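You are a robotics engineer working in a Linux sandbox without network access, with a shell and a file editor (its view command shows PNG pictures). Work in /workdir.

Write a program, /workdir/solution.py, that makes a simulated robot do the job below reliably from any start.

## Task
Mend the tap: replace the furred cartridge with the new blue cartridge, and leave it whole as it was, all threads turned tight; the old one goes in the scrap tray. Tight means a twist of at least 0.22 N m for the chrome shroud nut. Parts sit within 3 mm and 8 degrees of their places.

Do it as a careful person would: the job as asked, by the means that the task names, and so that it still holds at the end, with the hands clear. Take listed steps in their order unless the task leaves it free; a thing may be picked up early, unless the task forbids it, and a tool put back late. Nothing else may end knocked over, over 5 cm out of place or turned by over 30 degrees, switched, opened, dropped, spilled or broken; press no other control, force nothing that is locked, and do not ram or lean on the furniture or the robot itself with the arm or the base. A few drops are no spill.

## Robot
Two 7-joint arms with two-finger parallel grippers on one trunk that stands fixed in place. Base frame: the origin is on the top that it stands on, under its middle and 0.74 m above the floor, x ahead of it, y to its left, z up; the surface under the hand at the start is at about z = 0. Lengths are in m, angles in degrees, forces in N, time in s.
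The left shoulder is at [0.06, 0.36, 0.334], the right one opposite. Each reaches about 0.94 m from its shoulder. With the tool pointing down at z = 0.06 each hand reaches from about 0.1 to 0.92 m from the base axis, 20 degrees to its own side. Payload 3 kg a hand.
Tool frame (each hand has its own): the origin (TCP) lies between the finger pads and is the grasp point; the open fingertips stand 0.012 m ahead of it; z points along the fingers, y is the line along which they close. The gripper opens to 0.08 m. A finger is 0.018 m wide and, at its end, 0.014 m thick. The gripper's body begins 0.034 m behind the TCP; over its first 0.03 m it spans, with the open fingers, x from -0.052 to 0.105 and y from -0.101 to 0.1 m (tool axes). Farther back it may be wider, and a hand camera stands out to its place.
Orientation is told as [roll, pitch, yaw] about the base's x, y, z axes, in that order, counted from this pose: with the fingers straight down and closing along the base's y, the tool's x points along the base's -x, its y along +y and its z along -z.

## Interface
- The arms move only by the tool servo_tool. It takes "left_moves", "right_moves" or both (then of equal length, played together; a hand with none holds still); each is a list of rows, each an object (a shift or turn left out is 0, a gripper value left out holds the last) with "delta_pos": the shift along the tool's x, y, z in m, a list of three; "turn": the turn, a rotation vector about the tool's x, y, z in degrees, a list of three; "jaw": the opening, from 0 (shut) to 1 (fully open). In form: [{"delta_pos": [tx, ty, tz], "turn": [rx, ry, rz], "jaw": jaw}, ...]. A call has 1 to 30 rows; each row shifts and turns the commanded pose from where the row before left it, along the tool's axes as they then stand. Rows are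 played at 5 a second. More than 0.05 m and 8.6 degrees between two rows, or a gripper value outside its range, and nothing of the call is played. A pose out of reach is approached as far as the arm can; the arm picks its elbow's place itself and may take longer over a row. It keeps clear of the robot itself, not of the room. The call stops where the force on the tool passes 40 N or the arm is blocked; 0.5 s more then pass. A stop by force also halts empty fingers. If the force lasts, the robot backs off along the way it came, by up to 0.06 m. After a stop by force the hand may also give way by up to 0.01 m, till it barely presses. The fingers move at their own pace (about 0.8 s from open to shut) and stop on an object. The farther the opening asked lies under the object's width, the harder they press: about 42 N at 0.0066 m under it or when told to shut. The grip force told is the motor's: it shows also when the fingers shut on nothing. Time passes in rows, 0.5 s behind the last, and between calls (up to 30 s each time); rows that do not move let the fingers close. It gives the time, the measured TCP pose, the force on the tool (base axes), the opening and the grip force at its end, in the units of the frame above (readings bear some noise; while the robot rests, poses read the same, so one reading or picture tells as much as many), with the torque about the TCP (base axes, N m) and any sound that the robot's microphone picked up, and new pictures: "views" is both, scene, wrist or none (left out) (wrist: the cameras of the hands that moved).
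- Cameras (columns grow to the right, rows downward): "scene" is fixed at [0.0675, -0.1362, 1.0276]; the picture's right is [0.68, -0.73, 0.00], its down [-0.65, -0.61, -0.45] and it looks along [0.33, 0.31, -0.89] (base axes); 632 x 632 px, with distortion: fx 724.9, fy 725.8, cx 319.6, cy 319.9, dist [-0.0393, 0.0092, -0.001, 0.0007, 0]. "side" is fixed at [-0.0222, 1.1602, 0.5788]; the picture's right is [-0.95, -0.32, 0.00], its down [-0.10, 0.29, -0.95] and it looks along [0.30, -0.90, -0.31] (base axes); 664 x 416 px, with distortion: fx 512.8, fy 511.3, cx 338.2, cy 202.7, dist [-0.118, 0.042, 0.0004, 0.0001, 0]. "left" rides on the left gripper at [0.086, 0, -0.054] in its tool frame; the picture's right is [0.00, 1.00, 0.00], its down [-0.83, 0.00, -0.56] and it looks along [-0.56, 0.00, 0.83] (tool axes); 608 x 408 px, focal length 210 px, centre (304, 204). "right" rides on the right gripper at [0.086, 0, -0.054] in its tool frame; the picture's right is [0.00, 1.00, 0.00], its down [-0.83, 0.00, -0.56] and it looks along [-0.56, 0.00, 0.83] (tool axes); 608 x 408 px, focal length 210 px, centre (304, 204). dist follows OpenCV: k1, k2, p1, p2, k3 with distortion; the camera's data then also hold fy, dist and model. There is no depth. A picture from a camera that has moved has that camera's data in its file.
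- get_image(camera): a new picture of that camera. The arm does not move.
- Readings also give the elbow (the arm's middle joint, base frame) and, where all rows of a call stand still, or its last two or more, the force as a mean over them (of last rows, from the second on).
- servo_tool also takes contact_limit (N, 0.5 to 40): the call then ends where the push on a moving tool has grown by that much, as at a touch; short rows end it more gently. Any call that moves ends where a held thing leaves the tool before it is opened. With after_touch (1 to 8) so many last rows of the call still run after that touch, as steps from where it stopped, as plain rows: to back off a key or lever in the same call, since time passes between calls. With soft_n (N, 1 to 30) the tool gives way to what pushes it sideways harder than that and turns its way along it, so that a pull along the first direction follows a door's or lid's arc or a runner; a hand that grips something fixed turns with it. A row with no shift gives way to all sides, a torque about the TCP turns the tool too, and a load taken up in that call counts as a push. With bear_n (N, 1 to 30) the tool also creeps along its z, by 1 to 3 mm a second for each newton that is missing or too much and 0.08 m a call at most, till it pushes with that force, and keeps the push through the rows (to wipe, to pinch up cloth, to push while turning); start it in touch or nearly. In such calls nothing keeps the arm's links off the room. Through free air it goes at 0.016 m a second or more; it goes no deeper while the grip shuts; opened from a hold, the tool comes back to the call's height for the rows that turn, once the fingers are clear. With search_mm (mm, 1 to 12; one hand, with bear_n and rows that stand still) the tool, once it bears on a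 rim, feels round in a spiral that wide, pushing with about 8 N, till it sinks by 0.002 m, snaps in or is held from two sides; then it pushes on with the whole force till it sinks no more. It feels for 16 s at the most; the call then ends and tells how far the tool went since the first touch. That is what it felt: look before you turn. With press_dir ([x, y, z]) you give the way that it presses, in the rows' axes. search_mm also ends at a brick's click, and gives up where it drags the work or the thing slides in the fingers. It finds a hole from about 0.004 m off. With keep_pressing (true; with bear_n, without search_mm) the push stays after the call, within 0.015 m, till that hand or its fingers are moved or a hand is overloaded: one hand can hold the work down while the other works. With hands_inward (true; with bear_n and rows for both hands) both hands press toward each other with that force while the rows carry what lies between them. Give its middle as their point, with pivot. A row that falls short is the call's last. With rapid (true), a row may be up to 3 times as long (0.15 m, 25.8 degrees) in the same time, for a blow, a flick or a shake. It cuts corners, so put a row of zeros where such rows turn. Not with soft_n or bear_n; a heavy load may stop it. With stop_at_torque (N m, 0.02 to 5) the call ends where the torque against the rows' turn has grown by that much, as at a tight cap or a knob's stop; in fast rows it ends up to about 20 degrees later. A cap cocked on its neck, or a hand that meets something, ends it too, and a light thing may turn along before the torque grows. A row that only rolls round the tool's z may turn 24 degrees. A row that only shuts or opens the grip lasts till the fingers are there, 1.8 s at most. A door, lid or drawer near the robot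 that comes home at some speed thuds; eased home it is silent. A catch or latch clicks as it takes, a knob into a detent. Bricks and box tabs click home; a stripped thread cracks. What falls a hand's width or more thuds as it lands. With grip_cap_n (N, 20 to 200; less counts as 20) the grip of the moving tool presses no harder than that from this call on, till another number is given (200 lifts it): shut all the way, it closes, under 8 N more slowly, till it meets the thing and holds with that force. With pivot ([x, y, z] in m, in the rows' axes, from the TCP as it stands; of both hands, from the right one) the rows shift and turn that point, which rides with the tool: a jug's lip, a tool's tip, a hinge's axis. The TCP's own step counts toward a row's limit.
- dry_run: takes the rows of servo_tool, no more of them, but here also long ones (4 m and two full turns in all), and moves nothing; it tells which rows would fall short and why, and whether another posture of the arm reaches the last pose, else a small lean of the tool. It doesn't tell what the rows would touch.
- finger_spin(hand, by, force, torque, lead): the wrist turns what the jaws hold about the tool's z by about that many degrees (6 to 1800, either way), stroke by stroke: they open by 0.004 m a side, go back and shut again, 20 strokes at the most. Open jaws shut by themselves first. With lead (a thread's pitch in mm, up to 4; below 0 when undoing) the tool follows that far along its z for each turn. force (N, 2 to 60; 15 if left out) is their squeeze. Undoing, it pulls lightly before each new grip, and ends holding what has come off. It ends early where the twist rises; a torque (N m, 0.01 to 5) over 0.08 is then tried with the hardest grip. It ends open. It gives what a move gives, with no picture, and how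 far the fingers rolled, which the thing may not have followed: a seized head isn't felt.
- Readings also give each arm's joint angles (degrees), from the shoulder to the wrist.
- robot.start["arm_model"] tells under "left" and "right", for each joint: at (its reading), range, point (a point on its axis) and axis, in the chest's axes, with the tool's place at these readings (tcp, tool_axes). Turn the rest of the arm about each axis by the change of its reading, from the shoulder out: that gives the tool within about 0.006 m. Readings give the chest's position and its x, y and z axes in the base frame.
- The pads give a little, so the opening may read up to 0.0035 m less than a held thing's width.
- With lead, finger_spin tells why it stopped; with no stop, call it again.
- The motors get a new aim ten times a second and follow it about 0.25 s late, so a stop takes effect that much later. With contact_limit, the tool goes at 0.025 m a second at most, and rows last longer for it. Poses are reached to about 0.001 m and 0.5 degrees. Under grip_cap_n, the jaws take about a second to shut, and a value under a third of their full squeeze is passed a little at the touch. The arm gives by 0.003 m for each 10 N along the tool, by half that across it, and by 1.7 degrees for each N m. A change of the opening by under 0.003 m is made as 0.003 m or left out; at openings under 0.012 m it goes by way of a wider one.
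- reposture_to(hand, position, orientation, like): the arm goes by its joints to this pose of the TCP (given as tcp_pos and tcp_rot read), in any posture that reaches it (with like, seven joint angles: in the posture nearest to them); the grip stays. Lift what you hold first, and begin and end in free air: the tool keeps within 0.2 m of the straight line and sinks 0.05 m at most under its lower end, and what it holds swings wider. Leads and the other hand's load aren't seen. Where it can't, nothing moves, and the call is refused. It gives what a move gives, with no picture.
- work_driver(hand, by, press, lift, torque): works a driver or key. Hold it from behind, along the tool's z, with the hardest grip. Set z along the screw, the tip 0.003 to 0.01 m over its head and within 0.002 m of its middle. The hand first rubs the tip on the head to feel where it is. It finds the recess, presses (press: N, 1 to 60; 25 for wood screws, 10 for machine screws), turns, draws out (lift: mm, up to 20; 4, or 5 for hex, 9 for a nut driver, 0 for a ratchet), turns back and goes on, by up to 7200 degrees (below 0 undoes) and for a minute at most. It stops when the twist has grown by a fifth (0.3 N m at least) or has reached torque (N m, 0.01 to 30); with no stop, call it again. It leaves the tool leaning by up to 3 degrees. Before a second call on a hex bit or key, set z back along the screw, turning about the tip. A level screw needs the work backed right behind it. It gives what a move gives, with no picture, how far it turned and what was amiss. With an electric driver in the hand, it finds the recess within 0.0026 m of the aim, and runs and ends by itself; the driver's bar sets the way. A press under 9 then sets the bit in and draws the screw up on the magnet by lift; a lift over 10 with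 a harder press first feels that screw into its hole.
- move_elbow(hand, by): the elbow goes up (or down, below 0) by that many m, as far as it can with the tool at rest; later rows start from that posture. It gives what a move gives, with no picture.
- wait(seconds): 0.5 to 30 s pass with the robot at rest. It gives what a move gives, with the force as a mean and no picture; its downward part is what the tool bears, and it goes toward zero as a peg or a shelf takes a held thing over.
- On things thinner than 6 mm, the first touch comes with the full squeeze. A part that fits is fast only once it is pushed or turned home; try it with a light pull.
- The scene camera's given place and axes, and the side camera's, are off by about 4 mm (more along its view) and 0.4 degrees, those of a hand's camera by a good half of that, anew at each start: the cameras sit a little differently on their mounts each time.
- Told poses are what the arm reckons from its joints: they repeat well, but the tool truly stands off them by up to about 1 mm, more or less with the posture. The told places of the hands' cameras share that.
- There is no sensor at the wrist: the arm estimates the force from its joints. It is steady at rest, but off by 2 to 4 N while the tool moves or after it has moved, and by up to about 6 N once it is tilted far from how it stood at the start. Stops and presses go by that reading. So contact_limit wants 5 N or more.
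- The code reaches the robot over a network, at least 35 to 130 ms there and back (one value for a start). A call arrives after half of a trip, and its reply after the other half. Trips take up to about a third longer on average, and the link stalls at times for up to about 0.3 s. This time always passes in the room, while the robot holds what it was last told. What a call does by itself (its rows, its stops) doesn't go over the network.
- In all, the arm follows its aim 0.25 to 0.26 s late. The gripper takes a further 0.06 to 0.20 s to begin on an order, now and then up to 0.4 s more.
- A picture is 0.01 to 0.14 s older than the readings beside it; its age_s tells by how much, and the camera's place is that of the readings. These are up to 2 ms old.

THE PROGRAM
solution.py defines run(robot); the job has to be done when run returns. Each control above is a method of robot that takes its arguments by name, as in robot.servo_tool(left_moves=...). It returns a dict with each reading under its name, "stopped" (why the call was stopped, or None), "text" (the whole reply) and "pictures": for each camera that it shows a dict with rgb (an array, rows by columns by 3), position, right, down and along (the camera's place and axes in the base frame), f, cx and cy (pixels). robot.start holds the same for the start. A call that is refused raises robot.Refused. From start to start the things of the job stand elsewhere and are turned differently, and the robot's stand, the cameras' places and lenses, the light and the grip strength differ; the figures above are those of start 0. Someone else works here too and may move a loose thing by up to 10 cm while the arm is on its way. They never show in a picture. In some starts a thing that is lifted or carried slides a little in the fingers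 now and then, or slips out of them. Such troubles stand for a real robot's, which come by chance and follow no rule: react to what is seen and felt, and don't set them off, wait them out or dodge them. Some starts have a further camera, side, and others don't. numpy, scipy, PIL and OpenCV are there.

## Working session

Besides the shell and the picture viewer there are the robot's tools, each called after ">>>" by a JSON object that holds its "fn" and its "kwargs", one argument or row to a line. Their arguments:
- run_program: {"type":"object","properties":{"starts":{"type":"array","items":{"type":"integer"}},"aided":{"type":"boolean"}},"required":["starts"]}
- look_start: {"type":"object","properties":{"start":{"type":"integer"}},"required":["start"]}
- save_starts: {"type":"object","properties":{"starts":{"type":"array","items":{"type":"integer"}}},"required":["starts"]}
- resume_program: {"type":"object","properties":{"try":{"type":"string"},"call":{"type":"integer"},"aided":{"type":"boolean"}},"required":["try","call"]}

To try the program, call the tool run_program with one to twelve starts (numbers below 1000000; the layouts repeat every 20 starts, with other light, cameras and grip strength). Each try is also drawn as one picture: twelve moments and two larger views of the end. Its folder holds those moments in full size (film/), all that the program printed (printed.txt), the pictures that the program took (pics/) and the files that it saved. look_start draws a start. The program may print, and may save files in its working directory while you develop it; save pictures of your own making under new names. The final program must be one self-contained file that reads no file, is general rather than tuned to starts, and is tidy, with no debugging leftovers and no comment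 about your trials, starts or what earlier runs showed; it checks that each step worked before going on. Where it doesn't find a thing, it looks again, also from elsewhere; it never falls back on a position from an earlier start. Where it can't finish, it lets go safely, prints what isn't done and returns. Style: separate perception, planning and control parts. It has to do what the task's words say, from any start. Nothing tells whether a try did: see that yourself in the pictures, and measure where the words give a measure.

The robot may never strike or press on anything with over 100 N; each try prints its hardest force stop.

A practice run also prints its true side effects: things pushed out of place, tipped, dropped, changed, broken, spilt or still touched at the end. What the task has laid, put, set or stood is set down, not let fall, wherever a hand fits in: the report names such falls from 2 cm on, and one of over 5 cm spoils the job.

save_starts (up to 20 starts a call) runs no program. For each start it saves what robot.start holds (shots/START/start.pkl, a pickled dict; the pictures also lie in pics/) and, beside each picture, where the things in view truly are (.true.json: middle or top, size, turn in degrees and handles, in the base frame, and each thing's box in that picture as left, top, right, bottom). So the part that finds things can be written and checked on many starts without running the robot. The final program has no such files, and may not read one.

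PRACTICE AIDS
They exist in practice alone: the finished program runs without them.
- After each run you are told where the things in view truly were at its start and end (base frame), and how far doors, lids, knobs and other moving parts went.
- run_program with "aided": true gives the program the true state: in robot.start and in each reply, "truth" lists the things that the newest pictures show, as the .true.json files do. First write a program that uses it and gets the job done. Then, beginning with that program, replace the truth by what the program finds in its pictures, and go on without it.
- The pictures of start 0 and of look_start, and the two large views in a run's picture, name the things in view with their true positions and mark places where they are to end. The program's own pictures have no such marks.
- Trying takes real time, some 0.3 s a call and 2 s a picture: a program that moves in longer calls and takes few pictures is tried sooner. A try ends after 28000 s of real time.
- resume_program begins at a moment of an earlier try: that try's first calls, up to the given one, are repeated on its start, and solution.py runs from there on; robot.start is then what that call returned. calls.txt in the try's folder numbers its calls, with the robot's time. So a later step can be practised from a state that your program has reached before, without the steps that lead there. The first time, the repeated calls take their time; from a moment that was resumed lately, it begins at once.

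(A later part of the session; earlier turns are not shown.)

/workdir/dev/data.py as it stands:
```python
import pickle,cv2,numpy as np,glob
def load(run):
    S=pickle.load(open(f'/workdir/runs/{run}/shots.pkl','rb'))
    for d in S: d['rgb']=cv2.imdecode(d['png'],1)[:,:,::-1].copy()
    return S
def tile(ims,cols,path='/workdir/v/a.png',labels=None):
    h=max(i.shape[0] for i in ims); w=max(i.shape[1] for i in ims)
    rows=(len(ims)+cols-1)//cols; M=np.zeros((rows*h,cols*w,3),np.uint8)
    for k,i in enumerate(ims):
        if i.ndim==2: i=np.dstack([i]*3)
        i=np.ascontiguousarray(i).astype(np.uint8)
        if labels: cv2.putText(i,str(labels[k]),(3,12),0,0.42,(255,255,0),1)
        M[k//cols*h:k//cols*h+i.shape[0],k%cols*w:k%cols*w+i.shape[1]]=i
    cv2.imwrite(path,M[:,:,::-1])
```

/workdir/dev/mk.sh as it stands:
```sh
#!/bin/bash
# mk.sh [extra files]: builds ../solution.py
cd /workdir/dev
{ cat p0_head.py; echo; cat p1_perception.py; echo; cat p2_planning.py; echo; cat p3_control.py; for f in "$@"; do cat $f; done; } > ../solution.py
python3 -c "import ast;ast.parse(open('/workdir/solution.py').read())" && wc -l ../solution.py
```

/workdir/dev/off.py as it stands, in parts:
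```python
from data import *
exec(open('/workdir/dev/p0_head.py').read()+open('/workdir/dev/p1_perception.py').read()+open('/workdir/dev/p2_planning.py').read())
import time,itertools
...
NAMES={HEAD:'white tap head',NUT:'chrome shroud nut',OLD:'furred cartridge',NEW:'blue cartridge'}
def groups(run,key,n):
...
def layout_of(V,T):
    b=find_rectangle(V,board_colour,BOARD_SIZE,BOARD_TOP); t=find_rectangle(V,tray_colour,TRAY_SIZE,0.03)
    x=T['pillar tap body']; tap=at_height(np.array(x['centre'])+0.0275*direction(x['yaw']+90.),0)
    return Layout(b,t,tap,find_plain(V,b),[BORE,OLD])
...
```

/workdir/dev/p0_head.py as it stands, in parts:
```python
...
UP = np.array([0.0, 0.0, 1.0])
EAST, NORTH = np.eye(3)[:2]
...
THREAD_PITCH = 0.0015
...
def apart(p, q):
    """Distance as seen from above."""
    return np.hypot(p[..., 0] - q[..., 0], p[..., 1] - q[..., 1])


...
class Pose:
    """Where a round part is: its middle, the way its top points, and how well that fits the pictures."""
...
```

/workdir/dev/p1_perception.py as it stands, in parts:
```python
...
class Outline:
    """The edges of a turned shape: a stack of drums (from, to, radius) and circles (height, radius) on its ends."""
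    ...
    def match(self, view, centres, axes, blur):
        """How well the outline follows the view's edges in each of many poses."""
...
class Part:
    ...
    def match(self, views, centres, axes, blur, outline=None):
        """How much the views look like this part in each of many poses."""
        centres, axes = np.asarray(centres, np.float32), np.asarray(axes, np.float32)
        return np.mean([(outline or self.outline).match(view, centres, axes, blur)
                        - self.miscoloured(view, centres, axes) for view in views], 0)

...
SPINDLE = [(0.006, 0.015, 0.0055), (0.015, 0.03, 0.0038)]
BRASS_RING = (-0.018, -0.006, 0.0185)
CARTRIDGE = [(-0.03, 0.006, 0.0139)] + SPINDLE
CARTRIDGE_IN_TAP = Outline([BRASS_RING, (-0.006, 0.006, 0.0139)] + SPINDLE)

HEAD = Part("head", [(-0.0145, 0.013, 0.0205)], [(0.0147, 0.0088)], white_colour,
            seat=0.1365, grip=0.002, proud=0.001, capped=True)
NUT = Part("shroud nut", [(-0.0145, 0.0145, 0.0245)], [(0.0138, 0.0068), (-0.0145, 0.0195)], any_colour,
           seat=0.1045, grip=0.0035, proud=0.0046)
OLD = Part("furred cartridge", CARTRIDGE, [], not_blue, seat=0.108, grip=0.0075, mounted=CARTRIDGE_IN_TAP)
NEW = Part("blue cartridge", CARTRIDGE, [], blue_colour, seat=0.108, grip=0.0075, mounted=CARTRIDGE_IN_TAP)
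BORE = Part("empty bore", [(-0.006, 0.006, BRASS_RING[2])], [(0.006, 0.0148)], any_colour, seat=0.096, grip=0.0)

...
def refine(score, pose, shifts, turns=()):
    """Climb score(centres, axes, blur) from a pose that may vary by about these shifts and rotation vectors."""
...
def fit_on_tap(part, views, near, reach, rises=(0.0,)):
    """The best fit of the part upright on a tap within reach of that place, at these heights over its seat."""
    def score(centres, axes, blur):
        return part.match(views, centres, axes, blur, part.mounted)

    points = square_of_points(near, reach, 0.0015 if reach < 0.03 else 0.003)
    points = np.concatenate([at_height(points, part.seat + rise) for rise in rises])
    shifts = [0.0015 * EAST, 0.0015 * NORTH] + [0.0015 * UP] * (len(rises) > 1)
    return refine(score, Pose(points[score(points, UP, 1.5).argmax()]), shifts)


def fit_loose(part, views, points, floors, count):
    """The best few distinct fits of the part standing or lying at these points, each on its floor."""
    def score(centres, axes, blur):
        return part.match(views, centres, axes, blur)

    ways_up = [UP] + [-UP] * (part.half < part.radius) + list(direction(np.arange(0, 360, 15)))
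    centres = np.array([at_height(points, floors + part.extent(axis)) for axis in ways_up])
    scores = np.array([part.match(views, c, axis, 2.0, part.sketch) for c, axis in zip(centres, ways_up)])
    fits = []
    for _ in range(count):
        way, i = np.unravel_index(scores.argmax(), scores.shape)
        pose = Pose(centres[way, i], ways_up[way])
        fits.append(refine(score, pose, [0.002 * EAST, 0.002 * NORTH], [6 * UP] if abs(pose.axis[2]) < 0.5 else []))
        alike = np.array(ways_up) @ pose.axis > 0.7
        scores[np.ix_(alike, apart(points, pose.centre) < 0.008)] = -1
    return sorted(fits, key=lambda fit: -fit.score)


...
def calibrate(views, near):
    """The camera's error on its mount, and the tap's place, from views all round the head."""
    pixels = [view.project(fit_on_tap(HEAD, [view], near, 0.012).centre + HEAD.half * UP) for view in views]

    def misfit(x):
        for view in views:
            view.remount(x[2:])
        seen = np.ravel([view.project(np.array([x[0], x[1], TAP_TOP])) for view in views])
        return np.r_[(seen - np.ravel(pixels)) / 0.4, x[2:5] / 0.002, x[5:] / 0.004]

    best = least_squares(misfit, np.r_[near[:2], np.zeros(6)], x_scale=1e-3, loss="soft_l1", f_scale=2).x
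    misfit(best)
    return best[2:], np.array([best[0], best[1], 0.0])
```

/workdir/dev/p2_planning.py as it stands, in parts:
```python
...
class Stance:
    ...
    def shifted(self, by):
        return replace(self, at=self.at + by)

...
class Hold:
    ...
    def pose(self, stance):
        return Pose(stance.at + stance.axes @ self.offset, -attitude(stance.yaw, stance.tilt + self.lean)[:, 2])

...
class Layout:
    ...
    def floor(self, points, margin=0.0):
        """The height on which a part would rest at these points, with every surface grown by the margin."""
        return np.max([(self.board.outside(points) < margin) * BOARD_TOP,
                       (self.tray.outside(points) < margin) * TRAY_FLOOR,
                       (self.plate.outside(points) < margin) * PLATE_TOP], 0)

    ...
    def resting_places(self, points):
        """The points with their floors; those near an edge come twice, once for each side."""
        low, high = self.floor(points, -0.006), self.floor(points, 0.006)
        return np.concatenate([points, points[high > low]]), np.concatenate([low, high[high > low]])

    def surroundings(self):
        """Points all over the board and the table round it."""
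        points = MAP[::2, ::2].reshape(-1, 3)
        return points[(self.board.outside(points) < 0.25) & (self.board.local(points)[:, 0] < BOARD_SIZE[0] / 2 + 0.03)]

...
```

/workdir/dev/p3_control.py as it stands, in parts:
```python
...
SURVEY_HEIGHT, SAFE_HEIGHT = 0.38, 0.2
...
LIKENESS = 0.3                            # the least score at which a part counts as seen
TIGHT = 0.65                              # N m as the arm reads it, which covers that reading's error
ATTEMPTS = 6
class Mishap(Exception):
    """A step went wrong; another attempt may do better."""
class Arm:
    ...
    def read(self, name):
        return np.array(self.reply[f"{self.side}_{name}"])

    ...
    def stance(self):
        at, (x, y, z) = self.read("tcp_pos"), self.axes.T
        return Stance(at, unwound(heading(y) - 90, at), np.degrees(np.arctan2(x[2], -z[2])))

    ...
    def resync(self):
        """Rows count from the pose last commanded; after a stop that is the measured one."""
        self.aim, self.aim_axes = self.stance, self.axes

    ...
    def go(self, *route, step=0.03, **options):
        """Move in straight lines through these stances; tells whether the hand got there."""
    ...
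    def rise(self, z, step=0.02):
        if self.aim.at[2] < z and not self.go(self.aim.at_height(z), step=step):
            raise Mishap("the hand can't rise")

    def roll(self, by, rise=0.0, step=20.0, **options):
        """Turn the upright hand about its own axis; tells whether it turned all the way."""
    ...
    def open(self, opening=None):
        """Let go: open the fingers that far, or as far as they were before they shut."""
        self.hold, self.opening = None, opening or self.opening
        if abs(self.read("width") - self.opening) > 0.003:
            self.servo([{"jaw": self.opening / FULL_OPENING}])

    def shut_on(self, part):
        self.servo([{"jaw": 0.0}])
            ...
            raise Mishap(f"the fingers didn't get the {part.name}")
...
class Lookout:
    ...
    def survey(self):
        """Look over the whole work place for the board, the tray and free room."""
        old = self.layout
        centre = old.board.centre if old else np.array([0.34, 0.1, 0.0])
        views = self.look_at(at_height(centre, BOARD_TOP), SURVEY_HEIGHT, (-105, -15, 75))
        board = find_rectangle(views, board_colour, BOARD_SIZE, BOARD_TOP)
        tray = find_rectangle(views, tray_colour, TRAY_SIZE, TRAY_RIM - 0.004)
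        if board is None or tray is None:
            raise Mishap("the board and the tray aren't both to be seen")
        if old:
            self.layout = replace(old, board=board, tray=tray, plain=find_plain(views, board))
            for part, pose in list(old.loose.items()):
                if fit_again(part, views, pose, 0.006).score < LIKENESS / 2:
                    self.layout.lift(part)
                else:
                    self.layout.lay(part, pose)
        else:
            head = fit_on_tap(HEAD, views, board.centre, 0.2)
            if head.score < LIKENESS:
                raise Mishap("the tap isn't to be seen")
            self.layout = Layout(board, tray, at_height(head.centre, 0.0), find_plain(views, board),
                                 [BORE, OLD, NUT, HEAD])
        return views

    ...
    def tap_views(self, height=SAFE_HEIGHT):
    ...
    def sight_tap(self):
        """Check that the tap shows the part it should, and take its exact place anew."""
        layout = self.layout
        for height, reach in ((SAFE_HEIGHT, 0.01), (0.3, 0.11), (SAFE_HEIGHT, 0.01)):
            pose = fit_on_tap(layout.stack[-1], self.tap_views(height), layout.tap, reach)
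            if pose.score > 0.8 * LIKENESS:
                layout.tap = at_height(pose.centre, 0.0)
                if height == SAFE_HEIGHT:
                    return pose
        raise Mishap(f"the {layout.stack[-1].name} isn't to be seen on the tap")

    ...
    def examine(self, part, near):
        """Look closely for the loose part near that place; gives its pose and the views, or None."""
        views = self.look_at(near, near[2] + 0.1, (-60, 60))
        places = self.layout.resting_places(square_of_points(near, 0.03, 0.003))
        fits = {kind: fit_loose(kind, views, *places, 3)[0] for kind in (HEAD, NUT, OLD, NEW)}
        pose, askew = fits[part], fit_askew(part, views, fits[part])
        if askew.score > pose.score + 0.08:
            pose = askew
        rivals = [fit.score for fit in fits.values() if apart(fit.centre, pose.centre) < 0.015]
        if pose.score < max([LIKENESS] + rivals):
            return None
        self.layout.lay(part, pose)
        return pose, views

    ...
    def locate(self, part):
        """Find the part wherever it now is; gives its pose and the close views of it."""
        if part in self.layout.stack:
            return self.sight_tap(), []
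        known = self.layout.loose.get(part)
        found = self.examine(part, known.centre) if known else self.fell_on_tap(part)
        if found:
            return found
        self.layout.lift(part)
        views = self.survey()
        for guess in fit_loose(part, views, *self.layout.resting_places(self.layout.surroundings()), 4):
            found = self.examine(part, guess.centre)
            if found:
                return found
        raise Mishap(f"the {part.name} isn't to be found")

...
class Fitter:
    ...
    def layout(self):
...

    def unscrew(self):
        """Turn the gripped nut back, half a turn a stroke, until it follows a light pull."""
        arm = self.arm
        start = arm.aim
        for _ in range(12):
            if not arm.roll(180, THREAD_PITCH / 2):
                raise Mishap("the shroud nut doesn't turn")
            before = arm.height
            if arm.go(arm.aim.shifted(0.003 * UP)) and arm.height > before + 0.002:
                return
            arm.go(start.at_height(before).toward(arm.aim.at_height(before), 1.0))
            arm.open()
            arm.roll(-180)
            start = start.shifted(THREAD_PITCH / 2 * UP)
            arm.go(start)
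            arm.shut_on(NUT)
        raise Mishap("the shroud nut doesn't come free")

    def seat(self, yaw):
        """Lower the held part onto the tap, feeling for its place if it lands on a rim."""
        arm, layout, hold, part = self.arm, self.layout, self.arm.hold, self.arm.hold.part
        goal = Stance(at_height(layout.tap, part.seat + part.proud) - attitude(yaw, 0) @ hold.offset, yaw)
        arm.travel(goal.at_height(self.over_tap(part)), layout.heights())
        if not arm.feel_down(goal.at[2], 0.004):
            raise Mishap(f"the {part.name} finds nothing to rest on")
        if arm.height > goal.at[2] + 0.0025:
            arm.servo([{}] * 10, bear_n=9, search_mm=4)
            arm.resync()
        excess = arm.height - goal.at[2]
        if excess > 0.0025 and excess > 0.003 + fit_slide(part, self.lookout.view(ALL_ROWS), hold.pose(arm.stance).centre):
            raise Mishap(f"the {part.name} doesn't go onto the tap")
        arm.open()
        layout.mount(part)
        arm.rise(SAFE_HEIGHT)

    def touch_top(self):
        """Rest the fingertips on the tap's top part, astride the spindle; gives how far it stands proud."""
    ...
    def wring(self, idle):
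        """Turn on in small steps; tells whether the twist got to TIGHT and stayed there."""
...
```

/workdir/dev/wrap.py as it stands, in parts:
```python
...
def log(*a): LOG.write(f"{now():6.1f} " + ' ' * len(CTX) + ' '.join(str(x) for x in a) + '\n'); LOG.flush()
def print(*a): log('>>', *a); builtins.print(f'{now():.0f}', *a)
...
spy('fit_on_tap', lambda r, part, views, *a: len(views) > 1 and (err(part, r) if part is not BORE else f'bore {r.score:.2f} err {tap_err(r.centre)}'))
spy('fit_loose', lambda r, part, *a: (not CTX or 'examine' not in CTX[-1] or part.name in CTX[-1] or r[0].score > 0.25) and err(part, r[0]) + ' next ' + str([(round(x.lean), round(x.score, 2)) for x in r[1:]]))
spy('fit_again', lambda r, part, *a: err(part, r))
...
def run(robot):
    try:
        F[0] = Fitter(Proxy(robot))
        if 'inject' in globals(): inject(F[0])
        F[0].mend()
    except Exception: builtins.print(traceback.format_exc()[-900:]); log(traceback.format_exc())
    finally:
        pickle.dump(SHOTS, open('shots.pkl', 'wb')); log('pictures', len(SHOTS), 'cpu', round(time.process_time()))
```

```bash
cd /workdir/dev; python3 - <<'EOF'
def sub(s,a,b):
    assert s.count(a)==1,(s.count(a),a); return s.replace(a,b)
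s=open('p1_perception.py').read()
s=sub(s,'''BRASS_RING = (-0.018, -0.006, 0.0185)
''','')
s=sub(s,'''CARTRIDGE_IN_TAP = Outline([BRASS_RING, (-0.006, 0.006, 0.0139)] + SPINDLE)
''','''CARTRIDGE_IN_TAP = Outline([(-0.006, 0.006, 0.0139)] + SPINDLE)
NUT_ON_TAP = Outline([(0.0135, 0.0145, 0.0243)], [(0.0142, 0.0074)])     # its flank mirrors the tap's foot
''')
s=sub(s,'proud=0.0046)','proud=0.0046, mounted=NUT_ON_TAP)')
s=sub(s,'BRASS_RING[2]','0.0185')
s=sub(s,'''    shifts = [0.0015 * EAST, 0.0015 * NORTH] + [0.0015 * UP] * (len(rises) > 1)
    return refine(score, Pose(points[score(points, UP, 1.5).argmax()]), shifts)''','''    return refine(score, Pose(points[score(points, UP, 1.5).argmax()]), [0.0015 * EAST, 0.0015 * NORTH])''')
s=sub(s,'part.match(views, c, axis, 2.0, part.sketch)','part.match(views, c, axis, 1.5, part.sketch)')
s=sub(s,'''    """The best few distinct fits of the part standing or lying at these points, each on its floor."""''','''    """So many fits of the part standing or lying at these points, each on its floor; the best first."""''')
s=sub(s,'apart(points, pose.centre) < 0.008)] = -1','apart(points, pose.centre) < 0.012)] = -1')
open('p1_perception.py','w').write(s)

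s=open('p3_control.py').read()
s=sub(s,'''            pose = fit_on_tap(layout.stack[-1], self.tap_views(height), layout.tap, reach)
            if pose.score > 0.8 * LIKENESS:''','''            pose = fit_on_tap(part, self.tap_views(height), layout.tap, reach, np.arange(0, part.proud + 1e-4, 0.0015))
            if pose.score > LIKENESS:''')
s=sub(s,'''        layout = self.layout
        for height, reach in''','''        layout, part = self.layout, self.layout.stack[-1]
        for height, reach in''')
s=sub(s,'''f"the {layout.stack[-1].name} isn't to be seen on the tap"''','''f"the {part.name} isn't to be seen on the tap"''')
s=sub(s,'fit_loose(kind, views, *places, 3)[0]','fit_loose(kind, views, *places, 5)[0]')
s=sub(s,'if askew.score > pose.score + 0.08:','if askew.score > max(pose.score, LIKENESS) + 0.08:')
s=sub(s,'''        for guess in fit_loose(part, views, *self.layout.resting_places(self.layout.surroundings()), 4):
            found = self.examine(part, guess.centre)
            if found:
                return found
''','''        guesses = fit_loose(part, views, *self.layout.resting_places(self.layout.surroundings()), 40)
        tried = []
        for guess in guesses:
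            if len(tried) < 4 and all(apart(guess.centre, place) > 0.025 for place in tried):
                tried.append(guess.centre)
                found = self.examine(part, guess.centre)
                if found:
                    return found
''')
a=s.index('    def unscrew(self):'); b=s.index('    def seat(self, yaw):')
s=s[:a]+'''    def regrip(self, stance):
        """Let go of the nut and wind the hand back to that stance for the next stroke."""
        arm = self.arm
        arm.open()
        arm.resync()
        arm.roll(stance.yaw - arm.aim.yaw)
        arm.go(stance)

    def unscrew(self):
        """Turn the gripped nut back, half a turn a stroke, until it follows a light pull."""
        arm, start = self.arm, self.arm.aim
        for stroke in range(1, 13):
            if not arm.roll(180, THREAD_PITCH / 2):
                raise Mishap("the shroud nut doesn't turn")
            before = arm.height
            if arm.go(arm.aim.shifted(0.003 * UP)) and arm.height > before + 0.002:
                return
            self.regrip(start.shifted(stroke * THREAD_PITCH / 2 * UP))
            arm.shut_on(NUT)
        raise Mishap("the shroud nut doesn't come free")

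'''+s[b:]
a=s.index('        for _ in range(12):\n            arm.go(start, step=0.005'); b=s.index('''        arm.rise(SAFE_HEIGHT)
        if self.touch_top() > 0.0025:''')
s=s[:a]+'''        if not arm.go(start, step=0.005, contact_limit=10):
            raise Mishap("the fingers met something on their way to the shroud nut")
        for _ in range(12):
            idle = arm.read("wrist_torque")[2]
            arm.shut_on(NUT)
            if not arm.roll(-180, -THREAD_PITCH, 6.0, stop_at_torque=0.35) and self.wring(idle):
                break
            self.regrip(start)
        else:
            raise Mishap("the shroud nut doesn't get tight")
        arm.open()
        arm.resync()
'''+s[b:]
s=sub(s,'TIGHT = 0.65 ','TIGHT = 0.5  ')
open('p3_control.py','w').write(s)
EOF
cat > stop1.py <<'EOF'
def inject(f):
    def stop(part): raise SystemError('stop')
    f.take_off = stop
EOF
sed -i "s/    except Exception: builtins.print/    except SystemError: pass\n    except Exception: builtins.print/" wrap.py
cat > t7.py <<'EOF'
from off import *
import sys
for run in sys.argv[1:]:
  for V,T,t,tag in groups(run,'survey',3):
    L=layout_of(V,T)
    for p in(HEAD,NUT,OLD,NEW):
        x=T.get(NAMES[p])
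        if not x or x['centre'][2]>0.09: continue
        t0=time.time(); f=fit_loose(p,V,*L.resting_places(L.surroundings()),40); D=[]
        for g in f:
            if all(apart(g.centre,h.centre)>0.025 for h in D): D.append(g)
        k=[i for i,g in enumerate(D) if apart(g.centre,np.array(x['centre']))<0.02]
        print(run,round(t),p.name,'tilt',x['tilt'],'rank',k[:1],[(round(g.lean),round(g.score,2)) for g in D[:3]],round(time.time()-t0,1))
EOF
./mk.sh wrap.py stop1.py; timeout 500 python3 t7.py 022_start0 2>&1 | head -30
```

```text
1384 ../solution.py
022_start0 11 blue cartridge tilt 0 rank [0] [(0, 0.44), (90, 0.15), (90, 0.13)] 8.5
022_start0 41 blue cartridge tilt 0 rank [0] [(0, 0.45), (90, 0.14), (90, 0.14)] 8.7
022_start0 70 blue cartridge tilt 0 rank [0] [(0, 0.44), (90, 0.15), (90, 0.13)] 8.8
022_start0 118 head tilt 0 rank [0] [(0, 0.63), (90, 0.12), (90, 0.09)] 9.4
022_start0 118 blue cartridge tilt 0 rank [0] [(0, 0.44), (90, 0.15), (90, 0.14)] 9.0
022_start0 234 head tilt 0 rank [0] [(0, 0.64), (180, 0.09), (90, 0.08)] 9.4
022_start0 234 shroud nut tilt 0 rank [0] [(0, 0.47), (180, 0.37), (90, 0.31)] 13.6
022_start0 234 blue cartridge tilt 0 rank [0] [(0, 0.43), (90, 0.15), (90, 0.14)] 8.9
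022_start0 388 head tilt 0 rank [0] [(0, 0.63), (90, 0.14), (90, 0.09)] 9.6
022_start0 388 shroud nut tilt 0 rank [0] [(0, 0.44), (180, 0.36), (90, 0.31)] 13.8
022_start0 388 furred cartridge tilt 0 rank [0] [(0, 0.43), (0, 0.22), (90, 0.21)] 9.5
022_start0 462 head tilt 0 rank [0] [(0, 0.62), (180, 0.18), (180, 0.12)] 9.7
022_start0 462 shroud nut tilt 0 rank [0] [(0, 0.48), (0, 0.33), (90, 0.31)] 13.8
022_start0 462 furred cartridge tilt 0 rank [0] [(0, 0.4), (90, 0.22), (90, 0.21)] 8.8
022_start0 543 head tilt 0 rank [0] [(0, 0.63), (180, 0.21), (90, 0.06)] 9.0
022_start0 543 shroud nut tilt 0 rank [0] [(0, 0.5), (180, 0.35), (90, 0.3)] 13.5
022_start0 543 furred cartridge tilt 0 rank [0] [(0, 0.39), (90, 0.21), (90, 0.21)] 8.6
022_start0 844 furred cartridge tilt 0 rank [0] [(0, 0.43), (90, 0.22), (90, 0.21)] 8.7
```

>>> {"fn": "run_program", "kwargs": {
  "starts": [11,8,19],
  "aided": true
}}

```text
start 11: the program ran to its end; ended at 143 s after 78 calls; force stops 0; side effects: none; picture: runs/023_start11/film.png
truly, at the start (base frame, m): blue cartridge middle [0.173, 0.065, 0.014], turned -91.0 degrees; chrome shroud nut middle [0.385, -0.03, 0.104], turned -90.0 degrees; white tap head middle [0.385, -0.03, 0.137], turned -90.0 degrees; scrap top [0.351, 0.149, 0.016], turned -178.0 degrees; pillar tap leaflet middle [0.604, 0.076, 0.133], turned -90.0 degrees; yellow t-shirt middle [0.437, -0.295, 0.022], its own corners (two of the hem, then the upper outer ends) [[0.386, -0.318, 0.003], [0.441, -0.289, 0.002], [0.469, -0.357, 0.001], [0.393, -0.18, 0.002]], the middle of its top edge [0.482, -0.26, 0.002], 22% lying open; scrap tray middle [0.351, 0.149, 0.023], turned -178.0 degrees; tap parts board middle [0.355, 0.065,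 0.006], turned -90.0 degrees; pillar tap body middle [0.357, -0.03, 0.057], turned -90.0 degrees
truly, at the end (base frame, m): blue cartridge middle [0.287, 0.032, 0.042], turned 40.0 degrees; chrome shroud nut middle [0.385, -0.03, 0.104], turned -90.0 degrees; white tap head middle [0.385, -0.03, 0.137], turned -90.0 degrees; scrap top [0.351, 0.149, 0.016], turned -178.0 degrees; tap parts board middle [0.355, 0.065, 0.006], turned -90.0 degrees; pillar tap body middle [0.357, -0.03, 0.057], turned -90.0 degrees; scrap tray middle [0.351, 0.149, 0.023], turned -178.0 degrees; pillar tap leaflet middle [0.604, 0.076, 0.133], turned -90.0 degrees; yellow t-shirt middle [0.437, -0.295, 0.022], its own corners (two of the hem, then the upper outer ends) [[0.386, -0.318, 0.003], [0.441, -0.289, 0.002], [0.469, -0.357, 0.001], [0.393, -0.18, 0.002]], the middle of its top edge [0.482, -0.26, 0.002], 22% lying open

start 8: the program ran to its end; ended at 89 s after 67 calls; force stops 0; side effects: none; picture: runs/023_start8/film.png
truly, at the start (base frame, m): blue cartridge middle [0.267, 0.383, 0.042], turned -9.0 degrees; chrome shroud nut middle [0.385, 0.17, 0.104], turned -90.0 degrees; white tap head middle [0.385, 0.17, 0.137], turned -90.0 degrees; scrap top [0.415, 0.375, 0.016], turned -90.0 degrees; scrap tray middle [0.415, 0.375, 0.023], turned -90.0 degrees; pillar tap leaflet middle [0.608, 0.277, 0.133], turned -87.0 degrees; yellow t-shirt middle [0.437, -0.095, 0.022], its own corners (two of the hem, then the upper outer ends) [[0.386, -0.118, 0.003], [0.441, -0.089, 0.002], [0.469, -0.157, 0.001], [0.393, 0.02, 0.002]], the middle of its top edge [0.482, -0.06, 0.002], 22% lying open; tap parts board middle [0.355, 0.265,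 0.006], turned -90.0 degrees; pillar tap body middle [0.357, 0.17, 0.057], turned -90.0 degrees
truly, at the end (base frame, m): blue cartridge middle [0.267, 0.383, 0.042], turned -9.0 degrees; chrome shroud nut middle [0.385, 0.17, 0.104], turned -90.0 degrees; white tap head middle [0.385, 0.17, 0.137], turned -90.0 degrees; scrap top [0.415, 0.375, 0.016], turned -90.0 degrees; pillar tap body middle [0.357, 0.17, 0.057], turned -90.0 degrees; tap parts board middle [0.355, 0.265, 0.006], turned -90.0 degrees
16 Trying again: the tap isn't to be seen.
30 Trying again: the tap isn't to be seen.
46 Trying again: the tap isn't to be seen.
62 Trying again: the tap isn't to be seen.
76 Trying again: the tap isn't to be seen.
89 Trying again: the tap isn't to be seen.
89 Not done: find the tap; stand the blue cartridge ready; take the head off; take the shroud nut off; put the furred cartridge in the tray; put the blue cartridge in; put the shroud nut on; tighten the shroud nut; put the head on; press the head home; look the work over.

start 19: the program ran to its end; ended at 103 s after 64 calls; force stops 0; side effects: none; picture: runs/023_start19/film.png
truly, at the start (base frame, m): blue cartridge middle [0.182, 0.223, 0.042], turned -3.0 degrees; chrome shroud nut middle [0.335, 0.12, 0.104], turned -90.0 degrees; white tap head middle [0.335, 0.12, 0.137], turned -90.0 degrees; scrap top [0.365, 0.325, 0.016], turned -90.0 degrees; pillar tap leaflet middle [0.563, 0.234, 0.133], turned -87.0 degrees; pillar tap body middle [0.307, 0.12, 0.057], turned -90.0 degrees; yellow t-shirt middle [0.387, -0.145, 0.022], its own corners (two of the hem, then the upper outer ends) [[0.336, -0.168, 0.003], [0.391, -0.139, 0.002], [0.419, -0.207, 0.001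], [0.343, -0.03, 0.002]], the middle of its top edge [0.432, -0.11, 0.002], 22% lying open; scrap tray middle [0.365, 0.325, 0.023], turned -90.0 degrees; tap parts board middle [0.305, 0.215, 0.006], turned -90.0 degrees
truly, at the end (base frame, m): blue cartridge middle [0.252, -0.014, 0.03], turned -3.0 degrees; chrome shroud nut middle [0.335, 0.12, 0.104], turned -90.0 degrees; white tap head middle [0.335, 0.12, 0.137], turned -90.0 degrees; scrap top [0.365, 0.325, 0.016], turned -90.0 degrees; pillar tap body middle [0.307, 0.12, 0.057], turned -90.0 degrees; yellow t-shirt middle [0.387, -0.145, 0.022], its own corners (two of the hem, then the upper outer ends) [[0.336, -0.168, 0.003], [0.391, -0.139, 0.002], [0.419, -0.207, 0.001], [0.343, -0.03, 0.002]], the middle of its top edge [0.432, -0.11, 0.002], 22% lying open; tap parts board middle [0.305, 0.215, 0.006], turned -90.0 degrees; scrap tray middle [0.365, 0.325, 0.023], turned -90.0 degrees; pillar tap leaflet middle [0.563, 0.234, 0.133], turned -87.0 degrees; folded green t-shirt middle [0.385, -0.41, 0.031], turned -89.0 degrees; folded blue t-shirt middle [0.395, -0.406, 0.01], turned -91.0 degrees
```

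```bash
cd /workdir; for r in 023_start11 023_start19; do cut -c1-170 runs/$r/log.txt | sed 's/  */ /g' | grep -v "tray err"; done; head -12 runs/023_start8/log.txt | cut -c1-170; cd dev; python3 -c "
from data import *
S=load('023_start8'); S2=load('023_start11')
tile([d['rgb'] for d in S[:3]]+[S2[i]['rgb'] for i in (11,12,13)],3,labels=[d['tcp'].round(2) for d in S[:3]]+[S2[i]['tag'] for i in (11,12,13)])"
```

```text
 20.9 fit_on_tap survey head at [384.7 -31.1 136.5] lean 0 score 0.45 err [-0.3 -1.1 -0.5] tilt 0 [1.0s]
 39.0 calibrate get_bearings [-2.1 0.9 1.4 3.6 -4.4 2. ] err [0.8 0.9] 
 39.0 lobe_yaw get_bearings 22.0 true -90.0 
 51.6 fit_loose blue cartridge at [172.2 67.1 13.9] lean 90 score 0.50 err [-0.8 2.1 -0.1] tilt 90 next [(90, 0.5), (90, 0.5), (90, 0.49), (90, 0.39), (90, 0.39), (9
 70.7 fit_loose examine furred cartridge at [173.3 66. 13.9] lean 90 score 0.26 next [(90, 0.16), (90, 0.14), (90, 0.14), (90, 0.1)] 
 70.7 fit_loose examine blue cartridge at [173.3 66. 13.9] lean 90 score 0.62 err [ 0.3 1. -0.1] tilt 90 next [(90, 0.62), (90, 0.41), (90, 0.3), (0, 0.15)] 
 70.7 rearrange(blue cartridge,.,.)
 70.7 take_loose(blue cartridge,.,.,<[176.3 65.9 14. ] y178 t0>)
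 79.8 fit_again confirm blue cartridge at [172.6 65.8 13.9] lean 90 score 0.55 err [-0.4 0.8 -0.1] tilt 90 
 79.8 fit_again confirm blue cartridge at [173.3 65.9 13.9] lean 90 score 0.59 err [ 0.3 0.9 -0.1] tilt 90 
 84.6 shut_on(blue cartridge) -> . <[177.1 66. 14.6] y178 t-0> w 26.2 F [-1.8 0.1 3.3] Tz -0.09
 86.5 set_down(<[131. 94.1 14. ] y-2 t0>)
 98.0 feel_down(0.0140,0.0140) -> True <[130.7 94.8 14.3] y-2 t-0> w 26.2 F [-1.6 1.6 3.6] Tz -0.07
 100.6 fit_again confirm blue cartridge at [136.5 95.4 13.3] lean 90 score 0.59 err [ 1.5 0.4 -0.7] tilt 90 
 100.6 fit_again confirm blue cartridge at [136.5 95.4 13.3] lean 90 score 0.59 err [ 1.5 0.4 -0.7] tilt 90 
 109.9 fit_loose examine blue cartridge at [135.2 95.3 13.9] lean 90 score 0.57 err [ 0.2 0.3 -0.1] tilt 90 next [(90, 0.48), (90, 0.44), (90, 0.16), (90, 0.12)] 
 109.9 rearrange(blue cartridge,.,.)
 109.9 take_loose(blue cartridge,.,.,<[132.2 95.4 18.5] y178 t-30>)
 115.1 fit_again confirm blue cartridge at [134.3 95.2 13.9] lean 90 score 0.56 err [-0.7 0.2 -0.1] tilt 90 
 115.1 fit_again confirm blue cartridge at [134.9 95.2 13.9] lean 90 score 0.55 err [-0.1 0.2 -0.1] tilt 90 
 119.7 shut_on(blue cartridge) -> . <[132.4 95.1 18.2] y178 t-30> w 26.4 F [0.3 2. 2. ] Tz -0.06
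 121.3 set_down(<[282.6 32.3 39. ] y163 t60>)
 129.7 feel_down(0.0390,0.0140) -> True <[282.8 33.1 39.4] y164 t60> w 26.4 F [-0.8 -0.3 6.1] Tz -0.11
 132.1 fit_again confirm blue cartridge at [286.4 32.7 41.5] lean 0 score 0.72 err [-0.6 0.7 -0.5] tilt 0 
 132.1 fit_again confirm blue cartridge at [286.4 32.7 41.5] lean 0 score 0.72 err [-0.6 0.7 -0.5] tilt 0 
 141.3 fit_loose examine furred cartridge at [287.6 32.5 42. ] lean 0 score 0.39 next [(90, 0.16), (90, 0.15), (90, 0.1), (90, 0.09)] 
 141.3 fit_loose examine blue cartridge at [287.6 32.4 42. ] lean 0 score 0.59 err [ 0.6 0.4 -0. ] tilt 0 next [(90, 0.21), (90, 0.15), (90, 0.13), (90, 0.12)] 
 141.3 pictures 20 cpu 19
 18.3 fit_on_tap survey head at [333.5 120.1 136.5] lean 0 score 0.52 err [-1.5 0.1 -0.5] tilt 0 
 35.9 calibrate get_bearings [-2.4 0.6 -0.2 1.7 -3.1 0.2] err [-0.2 0.4] 
 35.9 lobe_yaw get_bearings 22.0 true -90.0 
 48.3 fit_loose blue cartridge at [181. 223.2 42. ] lean 0 score 0.47 err [-1. 0.2 -0. ] tilt 0 next [(0, 0.47), (0, 0.33), (90, 0.15), (90, 0.14), (90, 0.14), (90,
 66.6 fit_loose examine furred cartridge at [181.6 223.2 42. ] lean 0 score 0.25 next [(90, 0.14), (90, 0.13), (90, 0.13), (90, 0.1)] 
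 66.6 fit_loose examine blue cartridge at [181.6 223.2 42. ] lean 0 score 0.54 err [-0.4 0.2 -0. ] tilt 0 next [(90, 0.2), (90, 0.16), (90, 0.15), (90, 0.13)] 
 66.6 rearrange(blue cartridge,.,.)
 66.6 dry right hand would fall short: row 3, 4, 5, 6 (row 3: the arm would meet the other arm; short by 0.009 m and 30.
 66.6 dry right hand would fall short: row 3, 4, 5, 6 (row 3: the arm would meet the other arm; short by 0.009 m and 33.
 66.6 dry right hand would fall short: row 4 (row 4: the arm would meet the robot's body; short by 0.034 m and 0.0 degre
 66.6 dry right hand would fall short: row 3, 4, 5, 6 (row 3: the arm would meet the other arm; short by 0.012 m and 42.
 66.6 dry right hand would fall short: row 3, 4, 5, 6 (row 3: the arm would meet the other arm; short by 0.013 m and 45.
 66.6 take_loose(blue cartridge,.,.,<[181.6 223.2 39. ] y-27 t23>)
 75.4 fit_again confirm blue cartridge at [181.6 223.4 42. ] lean 0 score 0.56 err [-0.4 0.4 -0. ] tilt 0 
 75.4 fit_again confirm blue cartridge at [181.6 223.3 42. ] lean 0 score 0.55 err [-0.4 0.3 -0. ] tilt 0 
 79.9 shut_on(blue cartridge) -> . <[180.8 223.6 38.5] y-27 t23> w 27.7 F [ 1.3 -0.3 0. ] Tz 0.09
 81.5 set_down(<[251. -14. 27.] y-27 t23>)
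 89.1 feel_down(0.0270,0.0140) -> True <[250.9 -13.5 26.5] y-27 t23> w 27.7 F [ 2.1 -1.1 1.2] Tz 0.02
 91.6 fit_again confirm blue cartridge at [251.4 -13.7 30.5] lean 0 score 0.54 err [-0.6 0.3 0.5] tilt 0 
 91.6 fit_again confirm blue cartridge at [251.4 -13.7 30.5] lean 0 score 0.54 err [-0.6 0.3 0.5] tilt 0 
 101.2 fit_loose examine furred cartridge at [250.7 -13.9 30. ] lean 0 score 0.35 next [(90, 0.2), (90, 0.2), (90, 0.13), (90, 0.12)] 
 101.2 fit_loose examine blue cartridge at [251.2 -13.7 30. ] lean 0 score 0.54 err [-0.8 0.3 0. ] tilt 0 next [(90, 0.17), (90, 0.14), (90, 0.14), (90, 0.11)] 
 101.2 pictures 16 cpu 16
  16.4   fit_on_tap survey head at [390.1 167.5 136.5] lean 0 score 0.27 err [ 5.1 -2.5 -0.5] tilt 0 [1.0s]
  16.4 >> Trying again: the tap isn't to be seen.
  16.4 recover()
  30.4   find_rectangle survey tray err [1. 7.] 0 
  30.4   fit_on_tap survey head at [390.2 168.9 136.5] lean 0 score 0.28 err [ 5.2 -1.1 -0.5] tilt 0 [1.0s]
  30.4 >> Trying again: the tap isn't to be seen.
  30.4 recover()
  46.5   find_rectangle survey tray err [-5. -2.] 0 
  46.5   fit_on_tap survey head at [388.3 166.1 136.5] lean 0 score 0.27 err [ 3.3 -3.9 -0.5] tilt 0 [1.0s]
  46.5 >> Trying again: the tap isn't to be seen.
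  46.5 recover()
  61.5   find_rectangle survey tray err [5.5 1. ] 0 
```

View /workdir/v/a.png

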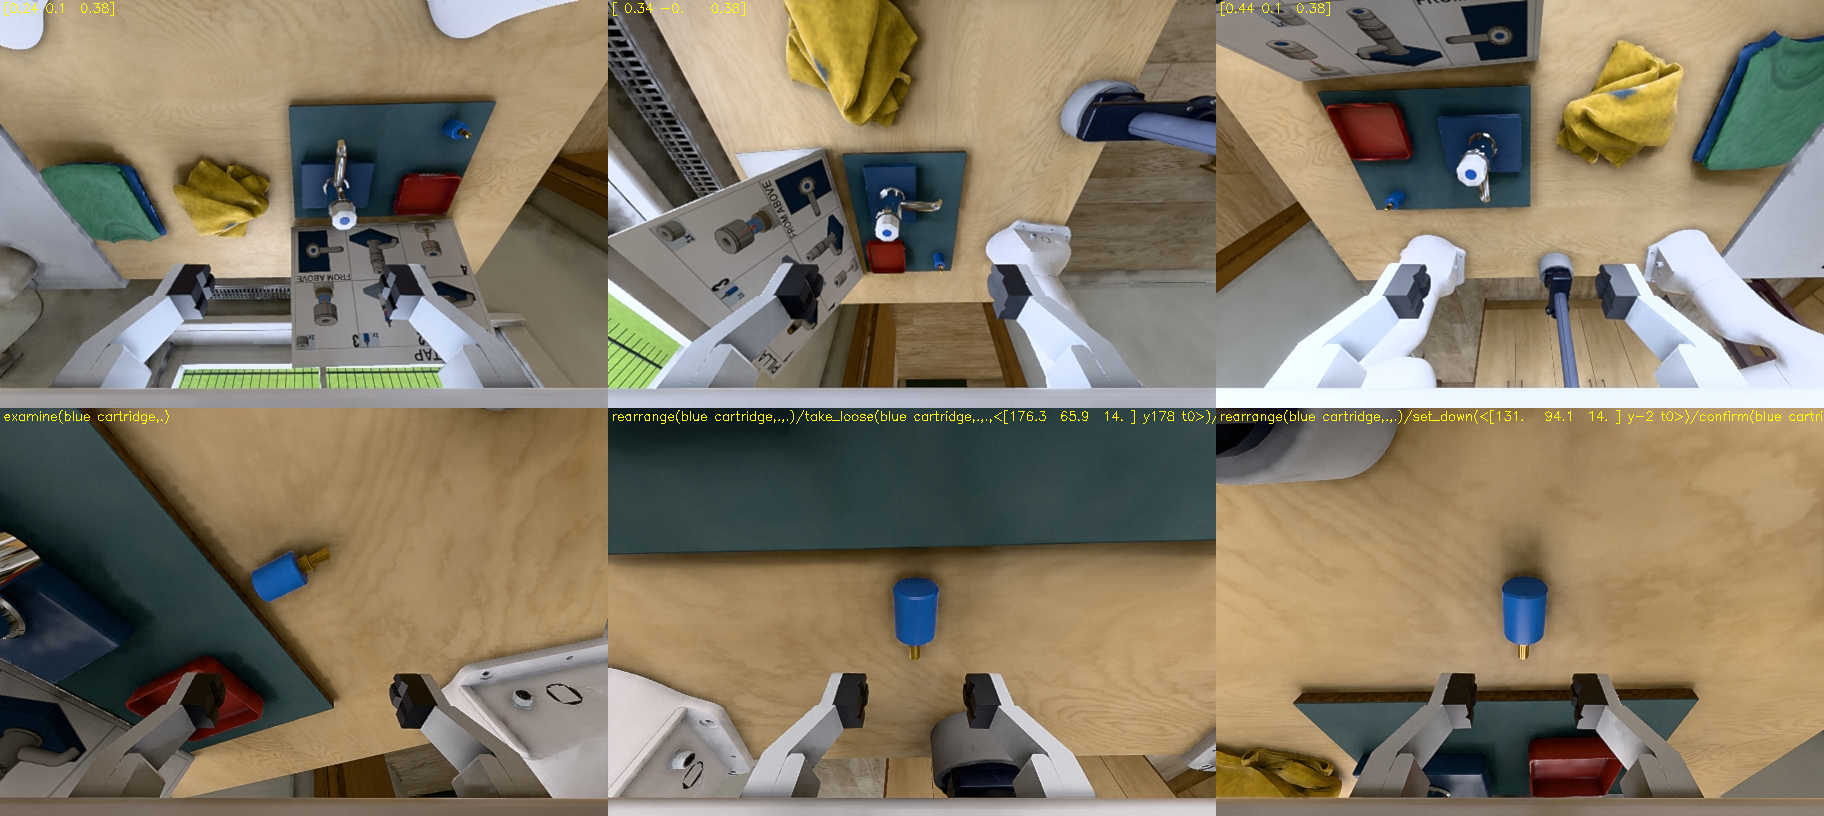

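```bash
cd /workdir/dev; cat > ed.py <<'EOF'
class E:
    def __init__(s,f): s.f='/workdir/dev/'+f; s.s=open(s.f).read()
    def __enter__(s): return s
    def __exit__(s,t,*a):
        if t is None: open(s.f,'w').write(s.s)
    def sub(s,a,b):
        assert s.s.count(a)==1,(s.s.count(a),a); s.s=s.s.replace(a,b)
    def cut(s,a,b,new):
        assert s.s.count(a)==1,(s.s.count(a),a); i=s.s.index(a); j=s.s.index(b,i+1); s.s=s.s[:i]+new+s.s[j:]
EOF
python3 - <<'EOF'
from ed import E
with E('p3_control.py') as e:
    e.sub("head = fit_on_tap(HEAD, views, board.centre, 0.2)","head = max((fit_on_tap(HEAD, [view], board.centre, 0.2) for view in views), key=lambda fit: fit.score)")
with E('p1_perception.py') as e:
    e.sub("fit_on_tap(HEAD, [view], near, 0.012)","fit_on_tap(HEAD, [view], near, 0.02)")
with E('wrap.py') as e:
    e.sub("for x in r[1:]]","for x in r[1:3]]")
EOF
cat > sumlog.py <<'EOF'
import sys,re,glob
for r in sys.argv[1:]:
  for f in sorted(glob.glob(f'/workdir/runs/{r}*/log.txt')):
    L=open(f).read().split('\n'); print('==',f.split('/')[-2],L[-2].strip())
    sc={}; E=[]
    for l in L:
        m=re.search(r'(fit_\w+) (\w*) +(head|shroud nut|furred cartridge|blue cartridge) at .* score (\S+) err \[(.*?)\]',l)
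        if m:
            e=[float(x) for x in m[5].split()]
            if max(map(abs,e))<8 and not (m[2]=='examine' and False): sc.setdefault(m[2],[]).append(float(m[4])); E.append((max(abs(e[0]),abs(e[1])),m[2],m[3][:4],l.split()[0]))
        if re.search(r'>>|fit_slide|fit_askew|None|Trace|wring|rearrange|calibrate',l) or ('note' in l and not re.search(r"\['heard: (pop|snap)'\]|torque grew",l)): print('  ',re.sub(' +',' ',l)[:170])
    print('   min scores',{k:min(v) for k,v in sc.items()},'worst',sorted([e for e in E if e[1]!='survey'])[-2:])
    print('   touch',re.findall(r'touch_top\(\) -> (\S+)',' '.join(L)),'dry',sum(' dry ' in l for l in L),'strokes',sum('roll(180,' in l for l in L),sum('roll(-180,' in l for l in L),'pop/snap',sum('pop' in l for l in L),sum('snap' in l for l in L))
EOF
./mk.sh wrap.py
```

```text
1381 ../solution.py
```

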